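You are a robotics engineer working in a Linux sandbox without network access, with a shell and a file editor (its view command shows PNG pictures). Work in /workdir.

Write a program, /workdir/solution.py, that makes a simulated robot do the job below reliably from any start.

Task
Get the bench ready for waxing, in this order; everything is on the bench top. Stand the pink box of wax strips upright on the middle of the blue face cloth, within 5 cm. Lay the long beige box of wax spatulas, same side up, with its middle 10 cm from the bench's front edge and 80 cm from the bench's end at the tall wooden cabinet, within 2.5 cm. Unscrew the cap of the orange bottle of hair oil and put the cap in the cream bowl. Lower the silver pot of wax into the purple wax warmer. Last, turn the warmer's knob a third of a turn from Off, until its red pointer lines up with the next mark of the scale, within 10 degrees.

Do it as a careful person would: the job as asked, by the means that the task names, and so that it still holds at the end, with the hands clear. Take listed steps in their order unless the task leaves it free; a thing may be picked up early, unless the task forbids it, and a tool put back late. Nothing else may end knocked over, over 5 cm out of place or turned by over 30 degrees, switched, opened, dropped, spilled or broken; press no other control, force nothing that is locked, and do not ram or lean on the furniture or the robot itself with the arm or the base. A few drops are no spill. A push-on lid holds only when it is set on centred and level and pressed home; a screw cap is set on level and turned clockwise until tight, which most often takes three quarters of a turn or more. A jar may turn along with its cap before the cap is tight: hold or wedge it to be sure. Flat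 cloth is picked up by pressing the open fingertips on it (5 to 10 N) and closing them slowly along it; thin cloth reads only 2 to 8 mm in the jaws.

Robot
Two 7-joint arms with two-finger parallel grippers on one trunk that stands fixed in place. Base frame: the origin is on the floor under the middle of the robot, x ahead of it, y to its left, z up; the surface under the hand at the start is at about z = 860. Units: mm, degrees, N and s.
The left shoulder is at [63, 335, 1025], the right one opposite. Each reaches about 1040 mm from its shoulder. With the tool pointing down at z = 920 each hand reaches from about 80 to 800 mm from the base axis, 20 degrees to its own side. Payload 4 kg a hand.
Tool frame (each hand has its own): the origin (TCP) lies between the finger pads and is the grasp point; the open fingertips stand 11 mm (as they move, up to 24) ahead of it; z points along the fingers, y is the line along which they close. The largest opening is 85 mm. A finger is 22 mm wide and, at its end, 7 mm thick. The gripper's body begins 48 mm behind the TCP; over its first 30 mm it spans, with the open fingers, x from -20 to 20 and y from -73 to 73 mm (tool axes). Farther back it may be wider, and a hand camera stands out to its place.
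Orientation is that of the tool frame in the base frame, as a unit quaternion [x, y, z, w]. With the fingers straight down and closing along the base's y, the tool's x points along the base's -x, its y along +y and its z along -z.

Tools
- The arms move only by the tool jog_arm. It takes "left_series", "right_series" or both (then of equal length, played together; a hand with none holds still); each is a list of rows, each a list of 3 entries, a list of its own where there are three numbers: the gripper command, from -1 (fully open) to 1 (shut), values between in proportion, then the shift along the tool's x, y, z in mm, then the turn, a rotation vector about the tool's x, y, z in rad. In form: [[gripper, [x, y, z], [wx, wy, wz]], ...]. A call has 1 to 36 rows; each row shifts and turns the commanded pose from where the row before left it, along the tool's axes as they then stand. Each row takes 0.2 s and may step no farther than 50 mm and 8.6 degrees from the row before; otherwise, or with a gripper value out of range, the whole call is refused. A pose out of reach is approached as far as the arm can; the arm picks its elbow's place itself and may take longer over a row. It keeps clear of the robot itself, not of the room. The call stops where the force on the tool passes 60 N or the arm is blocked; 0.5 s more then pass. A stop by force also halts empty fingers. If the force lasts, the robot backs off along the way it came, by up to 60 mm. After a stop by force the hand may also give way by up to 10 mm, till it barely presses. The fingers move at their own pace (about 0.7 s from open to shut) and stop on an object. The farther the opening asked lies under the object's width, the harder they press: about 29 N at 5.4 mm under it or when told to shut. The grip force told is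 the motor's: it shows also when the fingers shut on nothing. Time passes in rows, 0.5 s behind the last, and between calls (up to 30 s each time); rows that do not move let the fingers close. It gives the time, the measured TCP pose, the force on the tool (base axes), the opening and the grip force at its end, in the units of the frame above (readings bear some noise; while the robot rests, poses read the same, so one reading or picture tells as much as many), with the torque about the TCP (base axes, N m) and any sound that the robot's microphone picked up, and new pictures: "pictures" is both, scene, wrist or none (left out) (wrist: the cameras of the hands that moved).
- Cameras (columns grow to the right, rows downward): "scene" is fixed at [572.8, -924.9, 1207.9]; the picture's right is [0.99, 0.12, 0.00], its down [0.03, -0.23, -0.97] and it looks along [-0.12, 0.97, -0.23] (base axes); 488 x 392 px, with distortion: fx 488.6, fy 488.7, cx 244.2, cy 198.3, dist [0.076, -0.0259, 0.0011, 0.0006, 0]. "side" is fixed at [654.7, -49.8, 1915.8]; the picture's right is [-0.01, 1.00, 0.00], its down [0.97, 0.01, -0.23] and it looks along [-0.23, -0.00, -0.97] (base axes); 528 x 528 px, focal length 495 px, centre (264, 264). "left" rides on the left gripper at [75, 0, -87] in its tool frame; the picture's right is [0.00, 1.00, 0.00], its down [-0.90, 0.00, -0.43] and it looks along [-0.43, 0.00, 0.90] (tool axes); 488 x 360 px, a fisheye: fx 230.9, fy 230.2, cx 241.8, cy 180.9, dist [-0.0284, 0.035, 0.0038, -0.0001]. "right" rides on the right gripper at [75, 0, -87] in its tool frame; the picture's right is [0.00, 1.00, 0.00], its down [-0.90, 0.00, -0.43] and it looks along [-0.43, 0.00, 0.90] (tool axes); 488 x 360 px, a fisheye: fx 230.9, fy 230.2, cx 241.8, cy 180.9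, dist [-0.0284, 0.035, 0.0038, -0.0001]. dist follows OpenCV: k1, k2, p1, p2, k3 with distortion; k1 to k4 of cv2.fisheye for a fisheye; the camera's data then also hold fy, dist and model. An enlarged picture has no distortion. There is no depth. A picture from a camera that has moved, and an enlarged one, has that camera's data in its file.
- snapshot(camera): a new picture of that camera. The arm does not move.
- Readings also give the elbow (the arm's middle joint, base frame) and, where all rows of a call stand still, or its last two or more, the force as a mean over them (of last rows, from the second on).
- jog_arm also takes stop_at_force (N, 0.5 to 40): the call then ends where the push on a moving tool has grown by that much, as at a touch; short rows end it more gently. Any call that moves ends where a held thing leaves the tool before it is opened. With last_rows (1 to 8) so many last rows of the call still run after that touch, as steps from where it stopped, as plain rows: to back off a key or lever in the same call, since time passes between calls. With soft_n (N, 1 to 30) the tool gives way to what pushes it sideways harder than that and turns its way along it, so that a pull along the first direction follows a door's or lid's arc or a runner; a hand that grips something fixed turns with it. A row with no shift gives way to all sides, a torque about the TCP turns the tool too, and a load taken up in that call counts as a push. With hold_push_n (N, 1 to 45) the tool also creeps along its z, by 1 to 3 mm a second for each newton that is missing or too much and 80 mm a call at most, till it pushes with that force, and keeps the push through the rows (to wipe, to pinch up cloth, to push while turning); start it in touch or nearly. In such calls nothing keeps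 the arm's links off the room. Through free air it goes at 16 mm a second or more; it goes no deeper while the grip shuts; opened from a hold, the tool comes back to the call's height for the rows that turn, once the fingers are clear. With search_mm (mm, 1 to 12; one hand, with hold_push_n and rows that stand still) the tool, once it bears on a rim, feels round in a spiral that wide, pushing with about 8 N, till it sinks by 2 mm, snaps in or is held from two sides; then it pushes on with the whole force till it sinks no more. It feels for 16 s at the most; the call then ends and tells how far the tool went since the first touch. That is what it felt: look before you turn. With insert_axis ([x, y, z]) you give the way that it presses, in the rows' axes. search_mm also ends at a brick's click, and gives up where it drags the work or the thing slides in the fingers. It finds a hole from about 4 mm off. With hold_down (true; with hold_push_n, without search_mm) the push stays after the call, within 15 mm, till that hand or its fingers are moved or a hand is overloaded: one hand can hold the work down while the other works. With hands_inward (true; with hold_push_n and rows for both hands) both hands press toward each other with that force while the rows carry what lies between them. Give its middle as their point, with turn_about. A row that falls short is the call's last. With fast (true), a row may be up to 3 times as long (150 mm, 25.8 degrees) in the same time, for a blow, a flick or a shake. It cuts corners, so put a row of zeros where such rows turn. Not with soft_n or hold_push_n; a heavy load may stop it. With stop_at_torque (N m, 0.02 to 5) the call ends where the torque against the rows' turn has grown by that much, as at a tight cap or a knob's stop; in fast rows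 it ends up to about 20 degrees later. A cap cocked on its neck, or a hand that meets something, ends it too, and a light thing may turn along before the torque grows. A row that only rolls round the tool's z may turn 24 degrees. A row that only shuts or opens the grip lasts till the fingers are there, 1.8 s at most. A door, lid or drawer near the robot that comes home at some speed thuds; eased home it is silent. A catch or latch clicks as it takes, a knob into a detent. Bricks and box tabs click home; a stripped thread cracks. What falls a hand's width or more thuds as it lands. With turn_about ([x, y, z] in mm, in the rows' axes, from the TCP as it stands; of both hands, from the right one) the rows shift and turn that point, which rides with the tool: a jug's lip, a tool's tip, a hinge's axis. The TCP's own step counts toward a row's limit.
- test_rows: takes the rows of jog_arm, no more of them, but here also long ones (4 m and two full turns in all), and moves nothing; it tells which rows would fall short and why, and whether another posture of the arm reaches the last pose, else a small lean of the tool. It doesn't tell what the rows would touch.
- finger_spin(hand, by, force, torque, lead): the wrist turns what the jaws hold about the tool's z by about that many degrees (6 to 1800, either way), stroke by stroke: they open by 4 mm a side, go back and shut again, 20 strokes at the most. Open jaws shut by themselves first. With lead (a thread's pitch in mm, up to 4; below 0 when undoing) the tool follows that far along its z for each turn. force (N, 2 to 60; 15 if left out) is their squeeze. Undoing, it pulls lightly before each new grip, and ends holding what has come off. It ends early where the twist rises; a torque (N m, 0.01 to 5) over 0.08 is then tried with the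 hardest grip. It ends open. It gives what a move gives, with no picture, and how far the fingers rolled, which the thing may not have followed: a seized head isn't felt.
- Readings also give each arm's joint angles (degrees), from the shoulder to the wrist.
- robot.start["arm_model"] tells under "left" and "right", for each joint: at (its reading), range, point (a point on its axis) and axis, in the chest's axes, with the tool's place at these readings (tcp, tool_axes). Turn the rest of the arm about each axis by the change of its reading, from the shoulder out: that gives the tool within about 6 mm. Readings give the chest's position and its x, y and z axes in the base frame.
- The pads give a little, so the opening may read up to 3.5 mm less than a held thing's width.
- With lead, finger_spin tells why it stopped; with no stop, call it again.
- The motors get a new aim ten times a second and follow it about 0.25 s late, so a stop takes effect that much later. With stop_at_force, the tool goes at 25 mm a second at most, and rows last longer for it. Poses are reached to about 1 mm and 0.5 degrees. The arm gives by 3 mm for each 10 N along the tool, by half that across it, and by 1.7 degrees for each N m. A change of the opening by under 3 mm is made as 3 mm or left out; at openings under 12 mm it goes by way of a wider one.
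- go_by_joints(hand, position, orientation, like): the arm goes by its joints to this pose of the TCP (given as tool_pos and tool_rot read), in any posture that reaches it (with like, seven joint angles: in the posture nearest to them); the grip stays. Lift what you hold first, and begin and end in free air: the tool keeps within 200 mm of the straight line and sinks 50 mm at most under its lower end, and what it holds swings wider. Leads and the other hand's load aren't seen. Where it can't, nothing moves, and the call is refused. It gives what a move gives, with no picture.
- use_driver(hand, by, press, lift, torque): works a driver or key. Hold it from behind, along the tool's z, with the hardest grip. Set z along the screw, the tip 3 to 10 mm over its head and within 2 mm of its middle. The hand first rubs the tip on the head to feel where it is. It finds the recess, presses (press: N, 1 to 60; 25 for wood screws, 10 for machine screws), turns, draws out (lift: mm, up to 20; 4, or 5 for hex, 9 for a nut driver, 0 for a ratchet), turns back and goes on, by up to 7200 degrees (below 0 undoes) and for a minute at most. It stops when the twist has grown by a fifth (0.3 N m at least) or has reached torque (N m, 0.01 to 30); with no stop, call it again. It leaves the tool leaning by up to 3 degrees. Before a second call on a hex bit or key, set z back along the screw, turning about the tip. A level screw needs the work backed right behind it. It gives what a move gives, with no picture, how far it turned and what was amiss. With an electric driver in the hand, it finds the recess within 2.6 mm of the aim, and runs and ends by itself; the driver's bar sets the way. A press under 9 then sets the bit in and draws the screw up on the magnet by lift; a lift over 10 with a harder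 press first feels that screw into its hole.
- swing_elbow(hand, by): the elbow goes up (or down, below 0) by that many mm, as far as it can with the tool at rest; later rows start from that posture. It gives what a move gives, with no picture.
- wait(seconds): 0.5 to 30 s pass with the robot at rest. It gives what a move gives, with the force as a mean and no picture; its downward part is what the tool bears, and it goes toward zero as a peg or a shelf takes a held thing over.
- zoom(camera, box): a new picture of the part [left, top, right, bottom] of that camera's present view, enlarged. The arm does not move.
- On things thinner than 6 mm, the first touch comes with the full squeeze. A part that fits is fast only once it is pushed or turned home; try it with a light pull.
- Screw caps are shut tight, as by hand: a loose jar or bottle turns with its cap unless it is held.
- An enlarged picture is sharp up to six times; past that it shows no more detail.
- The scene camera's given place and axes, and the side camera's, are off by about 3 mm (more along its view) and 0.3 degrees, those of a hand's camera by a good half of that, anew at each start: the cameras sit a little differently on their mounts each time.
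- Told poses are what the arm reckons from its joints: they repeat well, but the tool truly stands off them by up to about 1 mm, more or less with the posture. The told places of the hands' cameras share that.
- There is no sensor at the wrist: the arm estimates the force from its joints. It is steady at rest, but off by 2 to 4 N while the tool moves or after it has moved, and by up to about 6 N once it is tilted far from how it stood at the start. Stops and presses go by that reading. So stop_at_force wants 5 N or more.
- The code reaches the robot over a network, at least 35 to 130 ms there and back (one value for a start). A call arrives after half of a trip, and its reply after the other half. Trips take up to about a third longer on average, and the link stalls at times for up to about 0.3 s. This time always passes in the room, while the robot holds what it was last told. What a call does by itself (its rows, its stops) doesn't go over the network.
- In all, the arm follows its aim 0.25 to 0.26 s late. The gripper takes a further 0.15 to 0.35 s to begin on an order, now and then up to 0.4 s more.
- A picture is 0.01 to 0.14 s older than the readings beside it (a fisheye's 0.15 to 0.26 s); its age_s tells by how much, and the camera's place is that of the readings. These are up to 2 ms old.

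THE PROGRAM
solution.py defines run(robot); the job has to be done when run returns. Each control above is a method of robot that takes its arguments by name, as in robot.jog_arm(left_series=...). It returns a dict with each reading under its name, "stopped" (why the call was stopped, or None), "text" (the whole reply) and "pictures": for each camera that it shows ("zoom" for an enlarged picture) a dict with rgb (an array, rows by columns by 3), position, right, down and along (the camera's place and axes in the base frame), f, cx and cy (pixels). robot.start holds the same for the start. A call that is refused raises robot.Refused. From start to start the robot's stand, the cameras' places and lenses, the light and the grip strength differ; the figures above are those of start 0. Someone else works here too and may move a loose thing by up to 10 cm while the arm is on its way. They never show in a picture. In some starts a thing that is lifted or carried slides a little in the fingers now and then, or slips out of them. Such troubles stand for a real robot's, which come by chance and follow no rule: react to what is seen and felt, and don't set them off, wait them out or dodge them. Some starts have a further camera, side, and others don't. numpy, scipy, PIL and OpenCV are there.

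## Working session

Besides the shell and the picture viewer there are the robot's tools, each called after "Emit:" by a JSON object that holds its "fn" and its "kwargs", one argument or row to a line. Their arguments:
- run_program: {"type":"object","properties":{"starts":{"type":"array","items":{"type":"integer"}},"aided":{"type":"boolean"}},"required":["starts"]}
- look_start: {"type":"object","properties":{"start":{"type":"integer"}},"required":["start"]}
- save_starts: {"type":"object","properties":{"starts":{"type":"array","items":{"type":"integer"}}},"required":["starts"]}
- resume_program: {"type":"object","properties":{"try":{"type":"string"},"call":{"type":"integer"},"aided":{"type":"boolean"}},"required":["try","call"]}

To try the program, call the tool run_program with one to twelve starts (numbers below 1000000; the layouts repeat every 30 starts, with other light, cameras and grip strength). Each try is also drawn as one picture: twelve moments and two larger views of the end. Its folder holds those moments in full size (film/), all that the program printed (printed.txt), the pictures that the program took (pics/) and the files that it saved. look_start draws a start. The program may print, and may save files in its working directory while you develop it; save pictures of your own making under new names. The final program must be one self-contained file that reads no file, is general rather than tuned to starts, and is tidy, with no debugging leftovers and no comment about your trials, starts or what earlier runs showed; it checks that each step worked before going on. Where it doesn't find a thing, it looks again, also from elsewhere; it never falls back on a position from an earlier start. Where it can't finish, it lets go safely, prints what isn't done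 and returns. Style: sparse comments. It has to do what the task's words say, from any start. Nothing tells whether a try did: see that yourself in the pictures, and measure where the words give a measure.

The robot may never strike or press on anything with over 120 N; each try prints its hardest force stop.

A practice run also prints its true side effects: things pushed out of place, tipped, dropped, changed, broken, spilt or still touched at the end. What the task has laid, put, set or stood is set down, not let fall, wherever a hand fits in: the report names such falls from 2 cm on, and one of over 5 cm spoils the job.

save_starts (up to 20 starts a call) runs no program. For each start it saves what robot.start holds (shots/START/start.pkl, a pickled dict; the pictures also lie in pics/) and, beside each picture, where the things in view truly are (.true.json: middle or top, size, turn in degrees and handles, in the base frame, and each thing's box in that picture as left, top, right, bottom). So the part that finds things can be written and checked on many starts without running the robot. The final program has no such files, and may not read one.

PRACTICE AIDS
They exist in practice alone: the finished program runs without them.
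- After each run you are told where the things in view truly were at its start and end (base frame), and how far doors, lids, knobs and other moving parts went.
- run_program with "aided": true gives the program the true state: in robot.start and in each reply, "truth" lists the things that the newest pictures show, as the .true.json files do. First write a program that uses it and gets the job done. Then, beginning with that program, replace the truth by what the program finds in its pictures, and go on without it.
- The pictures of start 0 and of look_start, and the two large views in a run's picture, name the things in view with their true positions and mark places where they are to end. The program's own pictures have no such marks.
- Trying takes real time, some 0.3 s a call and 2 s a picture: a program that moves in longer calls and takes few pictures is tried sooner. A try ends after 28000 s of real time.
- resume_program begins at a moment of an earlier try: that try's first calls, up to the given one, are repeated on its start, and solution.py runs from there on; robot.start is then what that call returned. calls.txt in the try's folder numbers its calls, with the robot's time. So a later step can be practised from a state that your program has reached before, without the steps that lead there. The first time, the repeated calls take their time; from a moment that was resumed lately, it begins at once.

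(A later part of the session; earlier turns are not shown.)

```bash
cd /workdir && cat src/d_things.py
```

```text
# ---------------------------------------------------------------- things

# Ranges of log(red / green) and log(blue / green), the bench being (0, 0).
COLOURS = {
    "pink": (-0.03, 0.25, 0.015, 0.18),
    "beige": (-0.04, 0.16, -0.22, -0.015),
    "blue": (-0.42, -0.11, 0.05, 0.26),
    "orange": (0.22, 0.80, -1.70, -0.50),
    "amber": (0.14, 0.90, -1.70, -0.13),
    "yellow": (0.07, 0.34, -0.90, -0.30),
    "purple": (0.08, 0.48, 0.17, 0.70),
    "white": (-0.08, 0.16, -0.10, 0.20),
    "bench": (-0.12, 0.09, -0.12, 0.15),
    "red": (0.45, 3.0, -0.50, 0.50),
}


def coloured(look, colour):
    a0, a1, b0, b1 = COLOURS[colour]
    return (look[..., 1] > a0) & (look[..., 1] < a1) & (look[..., 2] > b0) & (look[..., 2] < b1)


def share(views, points, colour):
    """The share of these points, of those in sight and not burnt out, that has the colour."""
    hits = count = 0
    for view in views:
        look, seen = view.at(points)
        usable = seen & (look[..., 3] < 0.985)
        burnt = (seen & ~usable).sum()
        hits += (coloured(look, colour) & usable).sum() + 0.12 * burnt
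        count += usable.sum() + 0.2 * burnt
    return hits / max(count, 0.1 * np.size(points) / 3)


def patch(*axes):
    return np.stack(np.meshgrid(*axes, indexing="ij"), -1).reshape(-1, 3).astype(float)


def rings(*circles):
    return np.concatenate([ring(r, z, 4).reshape(-1, 3) for r, z in circles])


def weights(region):
    return region / max(region.sum(), 1)


class Thing:
    """`clues` and `pattern` find likely places in a plan view at the height of the top;
    `outline` and `likeness` settle the pose and judge it."""

    yaws, step, size, tries, span, enough = [0.0], 3.0, 80, 3, (9, 9, 0, 0, 0, 0), 0.33

    def clues(self, look, seen):
        return [np.where(seen, coloured(look, self.colour), 0.3)]

    def candidates(self, view, centre, reach):
        offsets = [np.arange(-r - self.size, r + self.size, self.step) for r in reach]
        plan = patch(centre[0] + offsets[0], centre[1] + offsets[1], [BENCH + self.height])
        plan = plan.reshape(len(offsets[0]), -1, 3)
        clues = [np.float32(clue) for clue in self.clues(*view.at(plan))]
        edge = int(self.size / self.step)
        x, y = np.mgrid[-edge:edge + 1, -edge:edge + 1] * self.step
        scores = []
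        for yaw in self.yaws:
            c, s, _ = toward(yaw)
            kernels = self.pattern(c * x + s * y, c * y - s * x)
            scores.append(sum(cv2.filter2D(clue, -1, np.float32(k)) for clue, k in zip(clues, kernels)))
        scores = np.array(scores)[:, edge:-edge, edge:-edge]
        plan, best, poses = plan[edge:-edge, edge:-edge], scores.max(0), []
        for _ in range(self.tries):
            i = np.unravel_index(best.argmax(), best.shape)
            poses.append(pose_at(plan[i], self.height, self.yaws[scores[:, i[0], i[1]].argmax()]))
            best[np.linalg.norm(plan - plan[i], axis=-1) < max(15, 0.35 * self.size)] = -9
        return poses

    def judge(self, views, pose, span=None):
        pose, strength = fit(views, self.outline, pose, self.span if span is None else span)
        return pose, strength * self.likeness(views, pose)

    def find(self, views, near=None):
        """The pose that fits best, near a given one or anywhere in reach; None if none fits well."""
        centre, reach = ((560, 0), (400, 700)) if near is None else (near, (130, 130))
        poses = [pose for view in views for pose in self.candidates(view, centre, reach)]
        if near is not None:
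            poses.append(pose_at(near, self.height, near[3]))
        pose, score = max((self.judge(views, pose) for pose in poses), key=lambda result: result[1])
        self.last = pose, score
        return pose if score > self.enough else None


class Carton(Thing):
    """A box with a line of print along the middle of its top."""

    yaws, step, span, tries = np.arange(0.0, 180, 6), 2.0, (7, 7, 0, 7, 0, 0), 6

    def __init__(self, name, colour, length, width, height, label, bite):
        self.name, self.colour, self.length, self.width, self.height = name, colour, length, width, height
        self.label = np.array(label) / 2
        self.size, self.girth, self.bite = length / 2 + 6, (length / 2 - width / 3, width / 2), bite

    def clues(self, look, seen):
        ink = cv2.morphologyEx(np.ascontiguousarray(look[..., 0]), cv2.MORPH_BLACKHAT, np.ones((9, 9), np.uint8))
        return [np.where(seen, np.minimum(ink, 0.25), 0.04),
                seen * (coloured(look, self.colour) + 4 * np.clip(look[..., 0] + 0.8, -0.5, 0))]

    def pattern(self, x, y):
        band = (abs(x) < self.label[0]) & (abs(y) < self.label[1])
        margin = (abs(x) < self.length / 2 - 2) & (abs(y) < self.width / 2 - 3)
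        margin &= (abs(x) > self.label[0] + 3) | (abs(y) > self.label[1] + 3)
        return [weights(band) - 1.5 * weights(margin), 0.05 * weights(margin)]

    def outline(self, eye):
        x, y = self.label
        half = np.array([self.length / 2, self.width / 2, 0])
        return [(block(-half - self.height * UP, half, eye, self.width / 2.5), ANY),
                (loop([(x, y, 0), (-x, y, 0), (-x, -y, 0), (x, -y, 0)], 25.0), DARK)]

    def likeness(self, views, pose):
        x, y = self.label
        end = (x + self.length / 2) / 2
        along = np.r_[np.linspace(-x, x, 72), np.linspace(-1.5, 1.5, 12) + end, np.linspace(-1.5, 1.5, 12) - end]
        across = np.r_[np.linspace(-0.7, 0.7, 5) * y, np.array([-1, 1]) * (y + self.width / 2) / 2]
        top = placed(patch(along, across, [0]), pose).reshape(8, 12, 7, 3)
        marks = []
        for view in views:
            look, seen = view.at(top)
            shade, grain = look[..., 0].mean(1), np.abs(np.diff(look[..., 0], axis=1)).mean(1)
            ink = np.maximum(shade[:, 5:].min(1) - shade[:, :5].mean(1), grain[:, :5].mean(1) - grain[:, 5:].max(1))
            right = np.clip(np.r_[ink[:6] / 0.15, 1.5 - ink[6:] / 0.12], 0, 1)
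            marks += list(right[seen.all((1, 2))])
        sides = patch(np.linspace(-0.45, 0.45, 9) * self.length, np.array([-0.35, 0.35]) * self.width,
                      np.linspace(-0.9, 0, 5) * self.height)
        colour = share(views, placed(sides, pose), self.colour)
        self.dbg = np.array(marks), colour
        return (sum(marks) / max(len(marks), 4)) ** 2 * min(1, 0.3 + 1.4 * colour)


class Cloth(Thing):
    name, colour, height, half = "face cloth", "blue", 4, 152
    yaws, step, size, tries, span = np.arange(0.0, 90, 7.5), 6.0, 240, 2, (20, 20, 0, 6, 0, 0)

    def pattern(self, x, y):
        out = np.maximum(abs(x), abs(y)) - self.half
        return [weights(out < 0) - 0.5 * weights((out > 4) & (out < 24))]

    def outline(self, eye):
        h = self.half
        return [(loop([(h, h, 0), (-h, h, 0), (-h, -h, 0), (h, -h, 0)], 30.0), BLUE)]

    def likeness(self, views, pose):
        spread = np.linspace(-0.9, 0.9, 12) * self.half
        return share(views, placed(patch(spread, spread, [0]), pose), self.colour)


class Cap(Thing):
    name, colour, height, radius = "cap", "orange", 20, 14.0
    step, size, span = 2.0, 30, (7, 7, 0, 0, 0, 0)

    def pattern(self, x, y):
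        r = np.hypot(x, y)
        return [weights(r < 12) - weights((r > 17) & (r < 26))]

    def outline(self, eye):
        parts = [(silhouette([(self.radius, -20), (self.radius, -1), (self.radius - 1, 0)], eye, 12), ORANGE)]
        return parts + [(ring(self.radius - 0.5, 0, 10), ANY)] * bool(eye[2] > 10)

    def likeness(self, views, pose):
        return share(views, placed(rings((4, -4), (9, -4), (9, -15)), pose), self.colour)


class Bottle(Cap):
    name, colour, height, tries, span = "bottle", "amber", 165, 5, (14, 14, 0, 0, 0, 0)
    girth = 0, 19

    def __init__(self, capped):
        self.capped = capped

    def candidates(self, view, centre, reach):
        """Places where an upright line runs through orange."""
        plan = patch(*[c + np.arange(-r, r, 4.0) for c, r in zip(centre, reach)], [BENCH])
        score = 0
        for height, weight in [(h, 1) for h in np.linspace(10, 160, 11)] + [(185, -2), (205, -2), (-45, -2)]:
            look, seen = view.at(plan + height * UP)
            score = score + weight * np.where(seen, coloured(look, self.colour), 0.3)
        score = cv2.GaussianBlur(score.reshape(len(np.unique(plan[:, 0])), -1), (0, 0), 2.5).ravel()
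        poses = []
        for _ in range(self.tries):
            poses.append(pose_at(plan[score.argmax()], self.height))
            score[np.linalg.norm(plan[:, :2] - poses[-1][:2], axis=1) < 12] = -9
        return poses

    def outline(self, eye):
        body = silhouette([(16.5, -165), (18.4, -160), (18.4, -55), (16.5, -42), (13, -30)], eye, 24)
        return [(body, ORANGE)] + super().outline(eye) * self.capped

    def likeness(self, views, pose):
        body = share(views, placed(rings(*[(8, z) for z in range(-150, -9, 20)]), pose), self.colour)
        return body * (0.5 + 0.5 * share(views, placed(rings((6, -12), (6, -40)), pose), "orange"))


class Bowl(Thing):
    name, colour, height, radius = "bowl", "beige", 46, 46.7
    step, size, tries, span, girth = 2.0, 64, 6, (8, 8, 0, 0, 0, 0), (0, 48)

    def clues(self, look, seen):
        change = np.gradient(look[..., :3] * [1, 3, 3], axis=(0, 1))
        xx, xy, yy = [(change[i] * change[j]).sum(-1) for i, j in ((0, 0), (0, 1), (1, 1))]
        scale = seen / (xx + yy + 0.001)
        return [(xx - yy) * scale, 2 * xy * scale, seen & coloured(look, self.colour)]

    def pattern(self, x, y):
        r, angle = np.hypot(x, y), 2 * np.arctan2(y, x)
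        rim = weights(abs(r - self.radius) < 3)
        return [rim * np.cos(angle), rim * np.sin(angle), 0.4 * weights(r < 42) - 0.2 * weights(abs(r - 57) < 5)]

    def outline(self, eye):
        return [(silhouette([(23, -46), (42, -25), (self.radius, -3)], eye), ANY), (ring(self.radius - 0.5, -1), ANY)]

    def likeness(self, views, pose):
        return share(views, placed(rings((12, 0), (24, 0), (34, 0), (41, 0)), pose), self.colour)


class Pot(Thing):
    name, colour, height, radius, size = "wax pot", "yellow", 58, 47.7, 72
    girth = 0, 55

    def pattern(self, x, y):
        r = np.hypot(x, y)
        return [weights(r < 46) - weights((r > 52) & (r < 70))]

    def outline(self, eye):
        return [(ring(self.radius, 0.5, 24), YELLOW), (inside(ring(45.4, -18.7), self.radius, eye), ANY)]

    def likeness(self, views, pose):
        around = share(views, placed(rings((58, 0), (66, 0)), pose), self.colour)
        return share(views, placed(rings((12, 0), (26, 0), (38, 0)), pose), self.colour) * (1 - around)

    def handle(self, views, pose):
        """The bearing of the black handle, or None if it does not show."""
        bearings = np.arange(0.0, 360, 3)
        points = pose[:3] + np.array([[r * toward(b) - 3 * UP for r in (58, 65, 72, 79)] for b in bearings])
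        best, where = 0.5, None
        for view in views:
            look, seen = view.at(points)
            shade = np.where(seen, np.where(look[..., 2] > -0.25, look[..., 0], 0), np.nan).mean(1)
            dip = np.nan_to_num(np.fmax(np.roll(shade, 5), np.roll(shade, -5)) - shade) * (shade < -0.9)
            dip = (dip + np.roll(dip, 1) + np.roll(dip, -1)) / 3
            if dip.max() > best:
                best, where = dip.max(), bearings[dip.argmax()]
        return where


class Warmer(Thing):
    """Its x axis runs along the knob's axis, from the panel to the back."""

    name, colour, height, well = "wax warmer", "purple", 102, 55.5
    step, size, tries, span, girth = 3.0, 100, 6, (12, 12, 0, 10, 0, 0), (15, 82)
    knob = np.array([-94.0, 0.0, -67.0])

    def clues(self, look, seen):
        purple = seen & coloured(look, self.colour)
        return [purple, np.clip(look[..., 0], -1.6, -0.5) * seen]

    def pattern(self, x, y):
        r = np.hypot(x, y)
        rim = weights((r > 58) & (r < 70))
        return [rim - 0.8 * weights((r > 78) & (r < 96)), 0.7 * (rim - weights((r > 42) & (r < 53)))]

    def judge(self, views, pose, span=None):
        front = [view for view in views if self.shows_panel((view.eye - pose[:3]) @ turn_of(pose))]
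        if front and span is None:
            yaws = np.arange(-60.0, 61, 5)
            marks = [self.panel(front, np.r_[pose[:3], yaw, 0, 0]) - abs(yaw - pose[3]) / 500 for yaw in yaws]
            pose = np.r_[pose[:3], yaws[np.argmax(marks)], 0, 0]
        return super().judge(views, pose, np.multiply(self.span if span is None else span, [1, 1, 1, bool(front), 1, 1]))

    @staticmethod
    def shows_panel(eye):
        return np.hypot(eye[0], eye[1]) > 150

    def panel(self, views, pose):
        def wall(ys):
            return placed(patch([-82], ys, [-38, -50, -62]), pose)
        return share(views, wall(np.linspace(-30, 30, 7)), "white") + share(views, wall([-45, 45]), self.colour)

    def outline(self, eye):
        parts = [(silhouette([(76, -101), (79, -82), (78, -50), (74, -7), (68, 0)], eye, 26), PURPLE)]
        if eye[2] > 20:
            parts += [(ring(self.well, 0), ANY), (inside(ring(53.8, -42), self.well, eye), ANY)]
        if self.shows_panel(eye):
            parts += [(block((-86, -35.5, -98), (-77, 35.5, -33), eye), ANY)]
        return parts

    def likeness(self, views, pose):
        return share(views, placed(rings((62, 0), (68, -3)), pose), self.colour)

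    def read_knob(self, view, knob, yaw):
        """The knob's middle and its pointer's angle, clockwise from upright; None if it does not show."""
        axis, right = toward(yaw), toward(yaw - 90)
        rise, side = np.mgrid[-80:81, -80:81] * 0.25
        look, seen = view.at(knob - 6 * axis + side[..., None] * right + rise[..., None] * UP)
        _, labels, stats, _ = cv2.connectedComponentsWithStats(np.uint8(seen & coloured(look, "red")))
        if len(stats) < 2 or not 10 < stats[1:, 4].max() / 16 < 40:
            return None
        pointer = labels == 1 + stats[1:, 4].argmax()
        spots = np.c_[rise[pointer], side[pointer]]
        middle = spots.mean(0)
        way = np.linalg.svd(spots - middle, full_matrices=False)[2][0]
        way *= np.sign(way @ middle)
        hub = middle - 6.9 * way
        return knob + hub[0] * UP + hub[1] * right, wrap(bearing(way), 120)


def loose_cap(views, near=None):
    """Where a small orange thing lies by itself on the bench, or None."""
    centre, reach = ((520, -100), (380, 700)) if near is None else (near, (110, 110))
    xs, ys = [np.arange(c - r, c + r, 1.5) for c, r in zip(centre, reach)]
    plan = patch(xs, ys, [BENCH + 12]).reshape(len(xs), -1, 3)
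    for view in views:
        look, seen = view.at(plan)
        _, labels, stats, _ = cv2.connectedComponentsWithStats(np.uint8(seen & coloured(look, "amber")))
        for i in np.flatnonzero((stats[:, 4] * 2.25 > 350) & (stats[:, 2:4].max(1) * 1.5 < 62)):
            blob = labels == i
            if coloured(look[blob], "orange").mean() > 0.5 and seen[cv2.dilate(np.uint8(blob), np.ones((5, 5))) > 0].all():
                return plan[blob].mean(0)
    return None


def bench_edge(views, outward, slack, depths, stretch):
    """The longest straight line, within `slack` degrees, where the bench gives way to something darker.

    Gives its outward bearing and its distance from the robot's axis that way, or None."""
    plan = patch(np.arange(*depths, 2.0), np.arange(*stretch, 4.0), [BENCH]) @ spin(UP, outward).T
    plan = plan.reshape(-1, len(np.arange(*stretch, 4.0)), 3)
    spots = []
    for view in views:
        look, seen = view.at(plan)
        shade = look[..., 0]
        bench = seen & coloured(look, "bench") & (shade > -0.9)
        inner = np.all([np.roll(bench, k, 0) for k in range(3, 14)], 0)
        outer = np.roll(seen & (look[..., 1] > -0.1) & (shade < np.roll(shade, 8, 0) - 0.15), -5, 0)
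        light = np.exp(shade)
        drop = np.roll(light, 1, 0) - np.roll(light, -1, 0)
        crest = (drop >= np.roll(drop, 1, 0)) & (drop > np.roll(drop, -1, 0)) & (drop > 0.05)
        spots.append(plan[13:-5][(inner & outer & crest)[13:-5]])
    spots = np.concatenate(spots)
    best = 0, None, None
    for angle in outward + np.arange(-slack, slack + 0.1, 0.25):
        depth = np.sort(spots @ toward(angle))
        if len(depth):
            count = np.searchsorted(depth, depth + 5) - np.arange(len(depth))
            best = max(best, (count.max(), angle, np.median(depth[count.argmax():][:count.max()])), key=lambda b: b[0])
    bench_edge.n = best[0]
    return best[1:] if best[0] >= 22 * len(views) ** 0.5 else None


STRIPS = Carton("box of wax strips", "pink", 90, 30, 150, (74, 8.5), 24)
SPATULAS = Carton("box of wax spatulas", "beige", 155, 45, 50, (126, 12), 15)
CLOTH, CAP, BOWL, POT, WARMER = Cloth(), Cap(), Bowl(), Pot(), Warmer()
BOTTLE, OPEN_BOTTLE = Bottle(True), Bottle(False)
```

```bash
cd /workdir && cat src/e_hand.py src/z_hook.py mk.sh
```

```text
# ---------------------------------------------------------------- hands

class Hand:
    """One arm with its gripper and camera. Both hands share the latest readings."""

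    def __init__(self, robot, readings, name):
        self.robot, self.readings, self.name = robot, readings, name
        self.asked = OPEN
        self.loaded = False
        picture = robot.start["pictures"][name]
        self.first = View(picture), self.pose
        self.shift = camera_shift(picture, self.pose) if self.opening > OPEN - 1 else np.zeros(3)
        self.bench_tint = None

    @property
    def pose(self):
        return (np.array(self.readings[self.name + "_tool_pos"], float),
                Rotation.from_quat(self.readings[self.name + "_tool_rot"]).as_matrix())

    @property
    def opening(self):
        return self.readings[self.name + "_grip_width"]

    def holds(self, width):
        return self.opening > self.asked + 1.2 and abs(self.opening - width) < 5

    def look(self, at=None, radius=0.0):
        """A new picture; enlarged round a point if one is given."""
        position, rot = self.pose
        picture = None
        if at is not None:
            view, (position0, rot0) = self.first
            point = position0 + rot0 @ rot.T @ (at[:3] - position)
            middle, half = view.project(point), radius / np.linalg.norm(point - view.eye) * view.focal[0]
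            low, high = np.clip([middle - half, middle + half], 0, view.size).astype(int).tolist()
            if min(high[0] - low[0], high[1] - low[1]) > 20:
                picture = self.robot.zoom(camera=self.name, box=low + high)["pictures"]["zoom"]
        if picture is None:
            picture = self.robot.snapshot(camera=self.name)["pictures"][self.name]
        view = View(picture, (position, rot), self.opening, self.shift, self.bench_tint)
        self.bench_tint = view.bench_tint
        return view

    def _wound_roll(self):
        """The present roll with its full turns, followed from an unwound posture."""
        model = self.robot.start["arm_model"][self.name]
        unwound = np.array([0.0, 10, 0, 90, 0, 80, 0])
        roll = 0.0
        for joints in np.linspace(unwound, self.readings[self.name + "_joint angles"], 25):
            rot = np.eye(3)
            for axis, change in zip(model["axis"], joints - model["at"]):
                rot = rot @ spin(axis, change)
            roll = wrap(swing_and_roll(rot @ np.array(model["tool_axes"]).T)[1], roll)
        return roll

    def _row(self, start, end):
        return [1 - 2 * self.asked / OPEN, (start[1].T @ (end[0] - start[0])).tolist(),
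                Rotation.from_matrix(start[1].T @ end[1]).as_rotvec().tolist()]

    def _jog(self, rows, **options):
        try:
            reply = self.robot.jog_arm(**{self.name + "_series": rows}, **options)
        except self.robot.Refused as refusal:
            raise Trouble(f"the {self.name} arm refused a move: {refusal}")
        self.readings.update(reply)
        return reply["stopped"]

    def follow(self, poses, guard=None):
        """Goes through the poses. With a guard force, tells whether it got there untouched."""
        for i in range(0, len(poses), 36):
            stretch = [self.pose] + poses[i:i + 36]
            stopped = self._jog([self._row(*pair) for pair in zip(stretch, stretch[1:])],
                                **({"stop_at_force": guard} if guard else {}))
            if stopped and "left the tool" in stopped:
                self.loaded = False
                raise Trouble("it slipped out of the fingers")
            if stopped and guard:
                return False
            if stopped:
                raise Trouble(f"the {self.name} arm was stopped: {stopped}")
        position, rot = self.pose
        if np.linalg.norm(position - poses[-1][0]) > 10 or np.trace(rot.T @ poses[-1][1]) < 2.99:
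            raise Trouble(f"the {self.name} arm fell short")
        return True

    def move(self, goal, rot=None, speed=200.0, guard=None):
        """A straight move that keeps the wrist within its winding."""
        start, rot0 = self.pose
        goal = np.array(goal, float)
        swing0, roll0 = swing_and_roll(rot0)
        swing1, roll1 = swing_and_roll(rot0 if rot is None else rot)
        roll0 = wrap(roll0, self._wound_roll())
        side = SIDE[self.name]
        roll1 = roll0 if rot is None else wrap(roll1, bearing(goal - (60, 335 * side, 0)) - 20 * side)
        turn = abs(roll1 - roll0) + np.degrees(np.linalg.norm(swing1 - swing0))
        count = int(max(np.linalg.norm(goal - start) / (25 if guard else speed), turn / 40) / 0.2) + 1
        steps = np.cumsum(np.r_[0.5, np.ones(count - 1), 0.5]) / count
        return self.follow([(start + k * (goal - start),
                             Rotation.from_rotvec(swing0 + k * (swing1 - swing0)).as_matrix()
                             @ orient(roll0 + k * (roll1 - roll0))) for k in steps], guard)

    def shift_by(self, step, **options):
        return self.move(self.pose[0] + step, **options)

    def travel(self, goal, rot):
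        """Up, over everything and down again, unless the goal is close by."""
        position, rot0 = self.pose
        if apart(position, goal) > 40 or np.trace(rot0.T @ rot) < 2.9:
            if position[2] < BENCH + CLEAR - 10:
                self.move(above(position, CLEAR))
            if goal[2] < BENCH + CLEAR - 10:
                self.move(above(goal, CLEAR), rot)
        self.move(goal, rot)

    def grip(self, width):
        self.asked = width
        self._jog([self._row(self.pose, self.pose)])

    def lookout(self, x=300, y=300):
        self.asked = OPEN
        self.travel(np.array([x, y * SIDE[self.name], BENCH + 340]), orient(0, 0, 32))

    def let_go(self):
        """Sets down whatever is held, opens and draws the fingers out."""
        if self.loaded and self.opening > self.asked + 1.2:
            position, rot = self.pose
            try:
                self.move(above(position, 28), guard=6)
            except Trouble:
                pass
        self.loaded = False
        if self.asked < self.opening + 5:
            self.grip(min(OPEN, self.opening + 14))
        position, rot = self.pose
        if position[2] < BENCH + CLEAR - 10:
            self.shift_by(-60 * rot[:, 2], speed=80)
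        self.asked = OPEN
        self.move(above(self.pose[0], max(CLEAR, self.pose[0][2] - BENCH)))




# ================================================================ development hook
import pickle as _pk, sys as _sys, traceback as _tb, time as _time
np.set_printoptions(suppress=True, precision=1, linewidth=200)
_LOG = open("log.txt", "w")
_T = {}
_S = {"n": 0, "t": 0}
_NAMES = {"box of wax strips": "wax strips box", "box of wax spatulas": "wax spatulas box", "face cloth": "face cloth",
          "bottle": "hair oil bottle", "bowl": "lather bowl", "wax pot": "wax pot", "wax warmer": "wax warmer"}
def _log(*a): print(f"{_S['t']:.0f}", *a, file=_LOG, flush=True)
_print = print
def print(*a, **k):
    if "file" in k: return _print(*a, **k)
    _log("PRINT", *a); _print(*a)
def _where():
    f = _sys._getframe(2); out = []
    while f and len(out) < 3:
        n = f.f_code.co_name
        if n not in ("run", "insist", "_look", "_find", "_judge", "_jog", "follow", "move", "shift_by", "travel", "call", "<genexpr>", "<listcomp>", "_run") and f.f_globals is globals(): out.append(n)
        f = f.f_back
    return "<".join(out)
def _truth(name):
    t = _T.get(_NAMES.get(name))
    if not t: return None
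    p = np.array(t.get("centre") or t["top"], float)
    if name == "wax pot": p = p + 17 * toward(t["yaw"] + 90)
    if name == "wax warmer" and "centre" in t: p = p + 3 * toward(t["yaw"] + 90)
    return p, t.get("yaw"), t.get("tilt")
class _Robot:
    def __init__(s, r):
        s._r = r; s.start = r.start; s.Refused = r.Refused; s.upd(r.start)
    def upd(s, reply):
        _S["t"] = reply.get("t", _S["t"])
        for t in reply.get("truth") or []:
            o = _T.get(t["name"]); _T[t["name"]] = t
            if o and "centre" in o and "centre" in t and "roller" not in t["name"] and np.linalg.norm(np.subtract(o["centre"], t["centre"])) > 3:
                _log("   TRUTH", t["name"], o["centre"], "->", t["centre"], t.get("yaw"), t.get("tilt"))
    def __getattr__(s, n):
        def call(**k):
            r = getattr(s._r, n)(**k); s.upd(r)
            if n in ("snapshot", "zoom"): _S["pic"] = list(r["pictures"].values())[0]
            else:
                h = k.get("hand") or ("left" if "left_series" in k else "right")
                extra = [l[:160] for l in r["text"].split("\n") if not l.startswith(("t:", "left", "right", "chest"))]
                _log(_where(), h[0], np.array(r[h + "_tool_pos"]), "F", np.array(r[h + "_wrist_force"]), "w", r[h + "_grip_width"], r[h + "_finger_force"], "J", np.round(r[h + "_joint angles"]).astype(int), *extra)
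            return r
        return call
_look0 = Hand.look
def _look(self, at=None, radius=0.0):
    v = _look0(self, at, radius); _S["n"] += 1; w = _where()
    _pk.dump({"pic": _S["pic"], "T": dict(_T), "where": w, "hand": self.name, "shift": self.shift, "tint": self.bench_tint,
              "state": {k: x for k, x in self.readings.items() if k not in ("pictures", "truth", "arm_model")}}, open(f"v{_S['n']:03d}.pkl", "wb"))
    _log(f"  look v{_S['n']:03d}", self.name[0], w)
    return v
Hand.look = _look
def _report(tag, th, pose, score):
    t = _truth(th.name)
    _log("   ", tag, th.name, pose, f"score {score:.2f}", *([] if t is None else ["ERR", (pose[:3] - t[0])[:2], "z", t[0][2], "yaw", t[1], "tilt", t[2]]))
_find0, _judge0 = Thing.find, Thing.judge
def _find(self, views, near=None):
    _S["in"] = True; r = _find0(self, views, near); _S["in"] = False
    _report("find" if r is not None else "NOTFOUND", self, *self.last); return r
def _judge(self, views, pose, span=None):
    r = _judge0(self, views, pose, span)
    if not _S.get("in"): _report("judge", self, *r)
    return r
Thing.find, Thing.judge = _find, _judge
def _wrap(name, owner=None):
    f = getattr(owner, name) if owner else globals()[name]
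    def g(*a, **k):
        r = f(*a, **k); _log("   ", name, r, _T.get("wax warmer dial", {}).get("now") if name == "read_knob" else ""); return r
    setattr(owner, name, g) if owner else globals().__setitem__(name, g)
_wrap("read_knob", Warmer); _wrap("handle", Pot); _wrap("bench_edge"); _wrap("loose_cap")
_run = run
def run(robot):
    try: _run(_Robot(robot))
    except Exception: _log(_tb.format_exc()); _print("CRASH", _tb.format_exc()[-400:])
#!/bin/bash
cd /workdir; if [ "$1" = final ]; then cat src/[a-f]_*.py > solution.py; else cat src/[a-z]_*.py > solution.py; fi
python3 -m py_compile solution.py && wc -l solution.py
```

```bash
cd /workdir && cat src/f_job.py
```

```text
# ---------------------------------------------------------------- the job

class Job:
    def __init__(self, robot):
        self.robot = robot
        readings = dict(robot.start)
        self.left, self.right = Hand(robot, readings, LEFT), Hand(robot, readings, RIGHT)
        self.places = {}
        self.survey = []
        self.inward = self.spatula_goal = None

    # ------------------------------------------------------------ looking

    def look_around(self):
        for hand in (self.right, self.left):
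            hand.lookout(300, 230)
        self.survey = [self.left.look(), self.right.look()]
        for thing in (STRIPS, CLOTH, SPATULAS, BOTTLE, BOWL, POT, WARMER):
            self.places[thing] = thing.find(self.survey)
        self.right.lookout()

    def search(self, name, finder):
        """Looks from one place after another until the finder has an answer."""
        for hand in (self.left, self.right):
            hand.lookout()
        for x, y in ((300, 300), (300, 100), (450, 180), (320, 480), (430, 0)):
            for hand in (self.right, self.left):
                hand.lookout(x, y if hand is self.right else min(y, 330))
                found = finder([hand.look()])
                hand.lookout()
                if found is not None:
                    return found
        raise Lost(f"the {name} is nowhere to be seen")

    def place_of(self, thing):
        if self.places.get(thing) is None:
            self.places[thing] = self.search(thing.name, thing.find)
        return self.places[thing]

    def see(self, thing, views):
        """Finds the thing again near its last place."""
        self.places[thing] = thing.find(views, self.places[thing])
        if self.places[thing] is None:
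            raise Trouble(f"the {thing.name} is not where it was")
        return self.places[thing]

    def see_from(self, hand, thing, viewpoint, radius=None):
        """Goes to the viewpoint, a function of the thing's pose, and follows the thing until it stays put."""
        for _ in range(4):
            known = self.place_of(thing)
            hand.travel(*viewpoint(known))
            pose = self.see(thing, [hand.look()])
            if apart(pose, known) < 15:
                return self.confirm(thing, [hand.look(pose, radius)]) if radius else pose
        raise Trouble(f"the {thing.name} does not stay put")

    def confirm(self, thing, views, within=8):
        """From close by: the thing has to be where it was last seen."""
        pose, score = thing.judge(views, self.places[thing], (10, 10, 0, 5 * bool(thing.span[3]), 0, 0))
        if score < 0.22 or apart(pose, self.places[thing]) > within:
            raise Trouble(f"the {thing.name} has moved")
        self.places[thing] = pose
        return pose

    def room(self, points, but):
        """The least distance from the points to the known things."""
        least = np.inf
        for thing, pose in self.places.items():
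            if pose is not None and thing not in but and thing is not CLOTH:
                local = (points - pose[:3]) @ turn_of(pose)
                aside = np.hypot(np.maximum(abs(local[:, 0]) - thing.girth[0], 0), local[:, 1]) - thing.girth[1]
                least = min(least, np.maximum(aside, local[:, 2]).min())
        return least

    def roomiest(self, grasps, *but):
        """The first of these tool poses at which the hand has room, else the least cramped."""
        body = np.concatenate([patch([-15, 15], [-50, 0, 50], [-20, 10]), patch([-25, 25], [-73, 0, 73], [-50, -80]),
                               patch([50, 95], [-22, 22], [-75, -110]), patch([-40, 0, 40], [-40, 0, 40], [-130, -190])])
        return max(grasps, key=lambda g: min(20, self.room(g[0] + body @ g[1].T, but)))

    def insist(self, attempt, hands, tries=6):
        """Repeats the attempt until it reports that a picture shows the step done."""
        reason = "it did not hold"
        for _ in range(tries):
            try:
                if attempt():
                    return
            except Lost:
                raise
            except Trouble as trouble:
                reason = str(trouble)
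                print("Trying again:", reason)
                for hand in hands:
                    hand.let_go()
        raise Trouble(reason)

    # ------------------------------------------------------------ the two boxes

    def carton_grasp(self, hand, carton, pose, rise=0.0):
        roll = wrap(pose[3], -90 * SIDE[hand.name], 180)
        grasp = above(pose, carton.height - carton.bite)
        _, rot = self.roomiest([(grasp, orient(roll)), (grasp, orient(roll + 180))], carton)
        return grasp + rise * UP, rot

    def see_carton(self, hand, carton):
        hand.asked = OPEN
        return self.see_from(hand, carton, lambda pose: self.carton_grasp(hand, carton, pose, 135))

    def move_carton(self, hand, carton, goal, yaw):
        pose = self.places[carton]
        hand.move(*self.carton_grasp(hand, carton, pose, carton.bite + 28), speed=120)
        pose = self.confirm(carton, [hand.look()])
        if not hand.move(*self.carton_grasp(hand, carton, pose), guard=7):
            raise Trouble(f"a finger met something at the {carton.name}")
        pose = self.confirm(carton, [hand.look()], 6)
        hand.grip(carton.width - 3)  # no harder: the cartons crush
        if not hand.holds(carton.width):
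            raise Trouble(f"the fingers missed the {carton.name}")
        hand.loaded = True
        start, rot = hand.pose
        turn = spin(UP, wrap(yaw - pose[3], 0, 180))
        end = above(goal + turn @ (start - pose[:3]), start[2] - BENCH)
        ways = [[start, end], [start, np.r_[end[0], start[1:]], end], [start, np.r_[start[0], end[1:]], end]]
        way = max(ways, key=lambda way: min(15, self.room(self.swept(carton, pose, way), [carton])))
        try:
            hand.move(start + 24 * UP, speed=50)
            for corner in way[1:]:
                if not hand.holds(carton.width):
                    raise Trouble(f"the {carton.name} slipped out")
                hand.move(corner + 24 * UP, turn @ rot if corner is end else None, speed=90)
            hand.move(end - 10 * UP, guard=6)
        finally:
            self.places[carton] = pose_at(hand.pose[0], carton.height, swing_and_roll(hand.pose[1])[1])
        hand.loaded = False
        hand.grip(OPEN)
        hand.shift_by(70 * UP, speed=120)

    @staticmethod
    def swept(carton, pose, way):
        corners = patch(np.linspace(-0.5, 0.5, 7) * carton.length, [-carton.width / 2, carton.width / 2], [0])
        track = np.concatenate([np.linspace(p, q, 15) for p, q in zip(way, way[1:])])
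        return ((track[:, None] + corners @ turn_of(pose).T) * [1, 1, 0] + (BENCH + 15) * UP).reshape(-1, 3)

    def stand_strips(self):
        hand = self.left

        def attempt():
            cloth = self.see_from(hand, CLOTH, lambda pose: (above(pose + [0, 10, 0, 0, 0, 0], 335), orient(-90)))
            pose = self.see_carton(hand, STRIPS)
            if apart(pose, cloth) < 22:
                return True
            self.move_carton(hand, STRIPS, cloth[:3], pose[3])

        self.insist(attempt, [hand])
        hand.lookout()

    def measure_bench(self):
        def front_edge(views):
            return bench_edge(views, 180, 20, (-480, -80), (-500, 600))

        front = front_edge(self.survey) or self.search("bench's front edge", front_edge)

        def end_edge(views):
            return bench_edge(views, front[0] - 90, 0, (100, 900), (front[1] - 520, front[1]))

        end = end_edge(self.survey[:1]) or self.search("bench's end", end_edge)
        self.inward = front[0] - 180
        self.spatula_goal = (front[1] - 100) * toward(front[0]) + (end[1] - 800) * toward(front[0] - 90)

    def lay_spatulas(self):
        hand = self.right
        if self.spatula_goal is None:
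            self.measure_bench()

        def attempt():
            if apart(self.see_carton(hand, SPATULAS), self.spatula_goal) < 10:
                return True
            self.move_carton(hand, SPATULAS, self.spatula_goal, self.inward + 90)

        self.insist(attempt, [hand])

    # ------------------------------------------------------------ the bottle's cap

    def hold_bottle(self):
        holder, watcher = self.left, self.right
        watcher.asked = OPEN
        pose = self.see_from(watcher, BOTTLE, lambda pose: (above(pose[:3] - (0, 70, 0), 310), orient(-90)))
        _, rot = self.roomiest([(above(pose, 62), orient(h + 180, h, 55)) for h in (-90, -75, -105, -60, -45)], BOTTLE)
        holder.asked = OPEN
        holder.travel(above(pose, 62) - 110 * rot[:, 2], rot)
        for back in (50, 0):
            known, pose = pose, self.see(BOTTLE, [holder.look(), watcher.look()])
            if apart(pose, known) > 12:
                raise Trouble("the bottle has moved")
            if not holder.move(above(pose, 62) - back * rot[:, 2], rot, guard=7):
                raise Trouble("a finger met something at the bottle")
        pose = self.confirm(BOTTLE, [holder.look(), watcher.look()])
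        holder.move(above(pose, 62), rot, speed=25)
        holder.grip(0)
        if not holder.holds(36):
            raise Trouble("the fingers missed the bottle")

    def unscrew(self):
        hand = self.right
        self.hold_bottle()
        hand.asked = 50
        hand.move(above(self.places[BOTTLE], 222), orient(-90), speed=120)
        pose = self.confirm(BOTTLE, [hand.look(self.places[BOTTLE] - [0, 0, 10, 0, 0, 0], 38)], 12)
        if not hand.move(above(pose, BOTTLE.height + 8), orient(-90), guard=7):
            raise Trouble("a finger met something at the cap")
        for _ in range(3):
            reply = self.robot.finger_spin(hand=hand.name, by=-900, force=25, torque=1.5, lead=-3)
            hand.readings.update(reply)
            if "come off" in reply["text"]:
                break
        else:
            raise Trouble("the cap does not come off")
        hand.asked = 0
        if not hand.shift_by(12 * UP, guard=12):
            raise Trouble("the cap is still on its thread")
        self.places[OPEN_BOTTLE] = self.places.pop(BOTTLE)
        hand.loaded = True
        hand.shift_by(20 * UP, speed=50)

    def bowl_grasp(self, bowl, height):
        """Over the bowl, with the camera on the side away from the bottle."""
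        away = np.clip(wrap(bearing(bowl[:3] - self.places[OPEN_BOTTLE][:3]), 0), -120, 120)
        _, rot = self.roomiest([(above(bowl, 33), orient(away + k)) for k in (0, 30, -30, 60, -60)], BOWL)
        return above(bowl, height), rot

    def see_bowl(self, height):
        for _ in range(4):
            known = self.place_of(BOWL)
            if self.right.loaded:
                self.right.move(*self.bowl_grasp(known, height), speed=120)
            else:
                self.right.travel(*self.bowl_grasp(known, height))
            view = self.right.look()
            if apart(self.see(BOWL, [view]), known) < 15:
                return view
        raise Trouble("the bowl does not stay put")

    def cap_into_bowl(self):
        hand = self.right
        self.see_bowl(205)
        hand.move(*self.bowl_grasp(self.places[BOWL], 100), speed=100)
        bowl = self.see(BOWL, [hand.look()])
        if apart(bowl, hand.pose[0]) > 15:
            hand.move(above(hand.pose[0], 205), speed=100)
            return
        if not hand.holds(27):
            raise Trouble("the cap slipped out")
        # Any deeper, and the knuckles would wedge in the bowl.
        hand.move(above(bowl, 80), speed=60)
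        hand.move(above(bowl, 33.5), guard=6)
        if hand.pose[0][2] > BENCH + 55:
            hand.move(above(hand.pose[0], 205), speed=100)
            return
        hand.loaded = False
        hand.grip(hand.opening + 7)
        hand.shift_by(60 * UP, speed=60)

    def pick_up_cap(self):
        hand = self.right
        cap = loose_cap([hand.look()])
        if cap is None:
            cap = self.search("cap", loose_cap)
        hand.asked = 52
        for height in (200, 75):
            _, rot = self.roomiest([(above(cap, 26), orient(roll)) for roll in (0, -45, 45, -90, 90, -120, 120)])
            hand.travel(above(cap, height), rot)
            cap = loose_cap([hand.look()], cap)
            if cap is None:
                raise Trouble("the cap is not where it was")
        hand.move(above(cap, 70), speed=60)
        if not hand.move(above(cap, 26), guard=7) and hand.pose[0][2] > BENCH + 32:
            raise Trouble("a finger met something at the cap")
        hand.grip(0)
        if not 16 < hand.opening < 36:
            raise Trouble("the fingers missed the cap")
        hand.loaded = True
        hand.move(above(cap, 205), speed=100)

    def open_bottle(self):
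        def attempt():
            if OPEN_BOTTLE not in self.places:
                self.unscrew()
            if self.right.loaded:
                self.cap_into_bowl()
                return False
            self.right.asked = OPEN
            view = self.see_bowl(205)
            if self.left.asked < OPEN:
                self.left.grip(OPEN)
                self.left.shift_by(-110 * self.left.pose[1][:, 2], speed=100)
            self.left.lookout()
            bowl = self.places[BOWL]
            floor = patch(np.linspace(-36, 36, 25), np.linspace(-36, 36, 25), [0])
            if share([view], above(bowl, 22) + floor[np.linalg.norm(floor, axis=1) < 36], "orange") > 0.06:
                return True
            self.pick_up_cap()

        self.insist(attempt, [self.right, self.left], 12)

    # ------------------------------------------------------------ the pot

    @staticmethod
    def pinch(rim, heading):
        """The tool pose that takes the pot's wall on its right, the pads ending just above the wax."""
        rot = orient(heading, heading, 50)
        return rim[:3] + 46 * toward(heading - 90) - 14 * UP - rot @ (-11, 0, 22.5), rot

    def over_warmer(self, warmer):
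        rot = orient(15, 15, 50)
        return warmer[:3] + 105 * UP - 35 * toward(15), rot

    def pot_seated(self, view):
        warmer = self.places[WARMER]
        pose, score = POT.judge([view], pose_at(warmer, POT_SEAT), (8, 8, 10, 0, 8, 8))
        return score > 0.4 and apart(pose, warmer) < 8 and abs(pose[2] - BENCH - POT_SEAT) < 7

    def take_pot(self):
        hand = self.right
        pose = self.see_from(hand, POT, lambda pose: (pose[:3] + (-30, 0, 130), orient(10, 10, 40)))
        handle = POT.handle([hand.look(pose, 100)], pose)
        headings = [h for h in (10, 25, -5, 40, -20, 55, -35) if handle is None or abs(wrap(handle - h + 90)) > 50]
        _, rot = self.roomiest([self.pinch(pose, h) for h in headings], POT)
        heading = bearing(rot[:, 2])
        hand.asked = 26
        hand.move(self.pinch(pose, heading)[0] + 38 * UP, rot, speed=100)
        pose = self.confirm(POT, [hand.look()])
        hand.move(self.pinch(pose, heading)[0] + 25 * UP, rot, speed=50)
        if not hand.move(*self.pinch(pose, heading), guard=7) and hand.pose[0][2] > self.pinch(pose, heading)[0][2] + 4:
            raise Trouble("a finger met something at the pot")
        pose = self.confirm(POT, [hand.look()], 6)
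        hand.grip(0)
        if not 2.5 < hand.opening < 11:
            raise Trouble("the fingers missed the pot's wall")
        hand.loaded = True
        return self.pot_in_hand((hand.pose[1].T @ (pose[:3] - hand.pose[0]), hand.pose[1].T @ UP), look=False)

    def pot_in_hand(self, held, look=True):
        """The middle of the pot's rim and its axis, in tool axes, measured anew."""
        if not look:
            return held
        hand = self.right
        position, rot = hand.pose
        axis = rot @ held[1]
        guess = np.r_[position + rot @ held[0], 0, np.degrees(np.arcsin([axis[0], -axis[1]]))]
        pose, score = POT.judge([hand.look()], guess, (14, 14, 14, 0, 12, 12))
        if not 2 < hand.opening < 11 or score < 0.35:
            raise Trouble("the pot slipped")
        return rot.T @ (pose[:3] - position), rot.T @ turn_of(pose)[:, 2]

    def lower_pot(self):
        hand = self.right

        def carry(held, rim, **options):
            """Brings the rim's middle there, with the pot level."""
            rot = orient(15, 15, 50)
            rot = Rotation.from_rotvec(np.cross(rot @ held[1], UP)).as_matrix() @ rot
            return hand.move(rim - rot @ held[0], rot, **options)

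        def attempt():
            hand.asked = OPEN
            self.see_from(hand, WARMER, self.over_warmer)
            if self.pot_seated(hand.look()):
                return True
            held = self.take_pot()
            try:
                hand.shift_by(15 * UP, speed=40)
                held = self.pot_in_hand(held)
                hand.shift_by(110 * UP, speed=80)
                warmer = self.places[WARMER]
                carry(held, above(warmer, POT_SEAT + 65), speed=100)
                held = self.pot_in_hand(held)
                carry(held, above(warmer, POT_SEAT + 50), speed=40)
                touched = not carry(held, above(warmer, POT_SEAT - 8), guard=6)
                rim = hand.pose[0] + hand.pose[1] @ held[0]
                if not touched or rim[2] > BENCH + POT_SEAT + 12:
                    raise Trouble("the pot did not seat")
            finally:
                self.places[POT] = pose_at(hand.pose[0] + hand.pose[1] @ held[0], POT.height)
            hand.loaded = False
            hand.grip(20)
            hand.shift_by(35 * UP, speed=60)

        self.insist(attempt, [hand])
        self.places.pop(POT)

    # ------------------------------------------------------------ the knob

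    def turn_knob(self):
        hand = self.right

        def at_knob(knob, yaw, roll=0.0, back=0.0):
            """Tilted, with the camera below, so that the hand clears the bench and the pointer shows."""
            about = spin(toward(yaw), roll)
            return knob + about @ (9 * UP - (18.5 + back) * toward(yaw)), about @ orient(yaw + 180, yaw, 42)

        def facing(warmer):
            position, rot = at_knob(placed(WARMER.knob, warmer), warmer[3], back=75)
            return position + 60 * UP, rot

        def read(knob, yaw):
            reading = WARMER.read_knob(hand.look(knob, 42), knob, yaw)
            if reading is None:
                raise Trouble("the knob's pointer does not show")
            return reading

        def roll_to(knob, yaw, start, end):
            count = int(abs(end - start) / 5) + 1
            hand.follow([at_knob(knob, yaw, roll) for roll in np.linspace(start, end, count + 1)[1:]])

        def attempt():
            hand.asked = OPEN
            top = self.see_from(hand, WARMER, self.over_warmer)
            hand.travel(*facing(top))
            warmer = self.see(WARMER, [hand.look()])
            if apart(warmer, top) > 12:
                raise Trouble("the warmer has moved")
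            yaw = warmer[3]
            knob = placed(WARMER.knob, np.r_[top[:3], warmer[3:]])
            hand.asked = 42
            hand.move(*at_knob(knob, yaw, back=28), speed=80)
            knob, angle = read(knob, yaw)
            if not hand.move(*at_knob(knob, yaw), guard=7):
                raise Trouble("a finger met something at the knob")
            roll = 0.0
            for _ in range(8):
                if abs(KNOB_GOAL - angle) < 3.5:
                    break
                stroke = np.clip(KNOB_GOAL - angle, -40, 40)
                roll_to(knob, yaw, roll, -5 - stroke / 2)
                hand.grip(18)
                if not hand.holds(23.5):
                    raise Trouble("the fingers missed the knob")
                roll = -5 + stroke / 2
                roll_to(knob, yaw, roll - stroke, roll)
                hand.grip(38)
                knob, angle = read(knob, yaw)
            roll_to(knob, yaw, roll, 0.0)
            hand.move(*at_knob(knob, yaw, back=35), speed=60)
            return abs(KNOB_GOAL - read(knob, yaw)[1]) < 6

        self.insist(attempt, [hand], 4)
        hand.lookout()


def run(robot):
    job = Job(robot)
    steps = [("find the things on the bench", job.look_around),
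             ("stand the box of wax strips on the face cloth", job.stand_strips),
             ("lay the box of spatulas in its place", job.lay_spatulas),
             ("unscrew the bottle's cap and put it in the bowl", job.open_bottle),
             ("lower the pot into the warmer", job.lower_pot),
             ("turn the warmer's knob", job.turn_knob)]
    for i, (_, step) in enumerate(steps):
        try:
            step()
        except Trouble as trouble:
            for hand in (job.right, job.left):
                try:
                    hand.let_go()
                except Trouble as stuck:
                    print("Could not draw back:", stuck)
            print(f"Stopped, because {trouble}. Not done:", "; ".join(name for name, _ in steps[i:]))
            return
    print("The bench is ready.")
```

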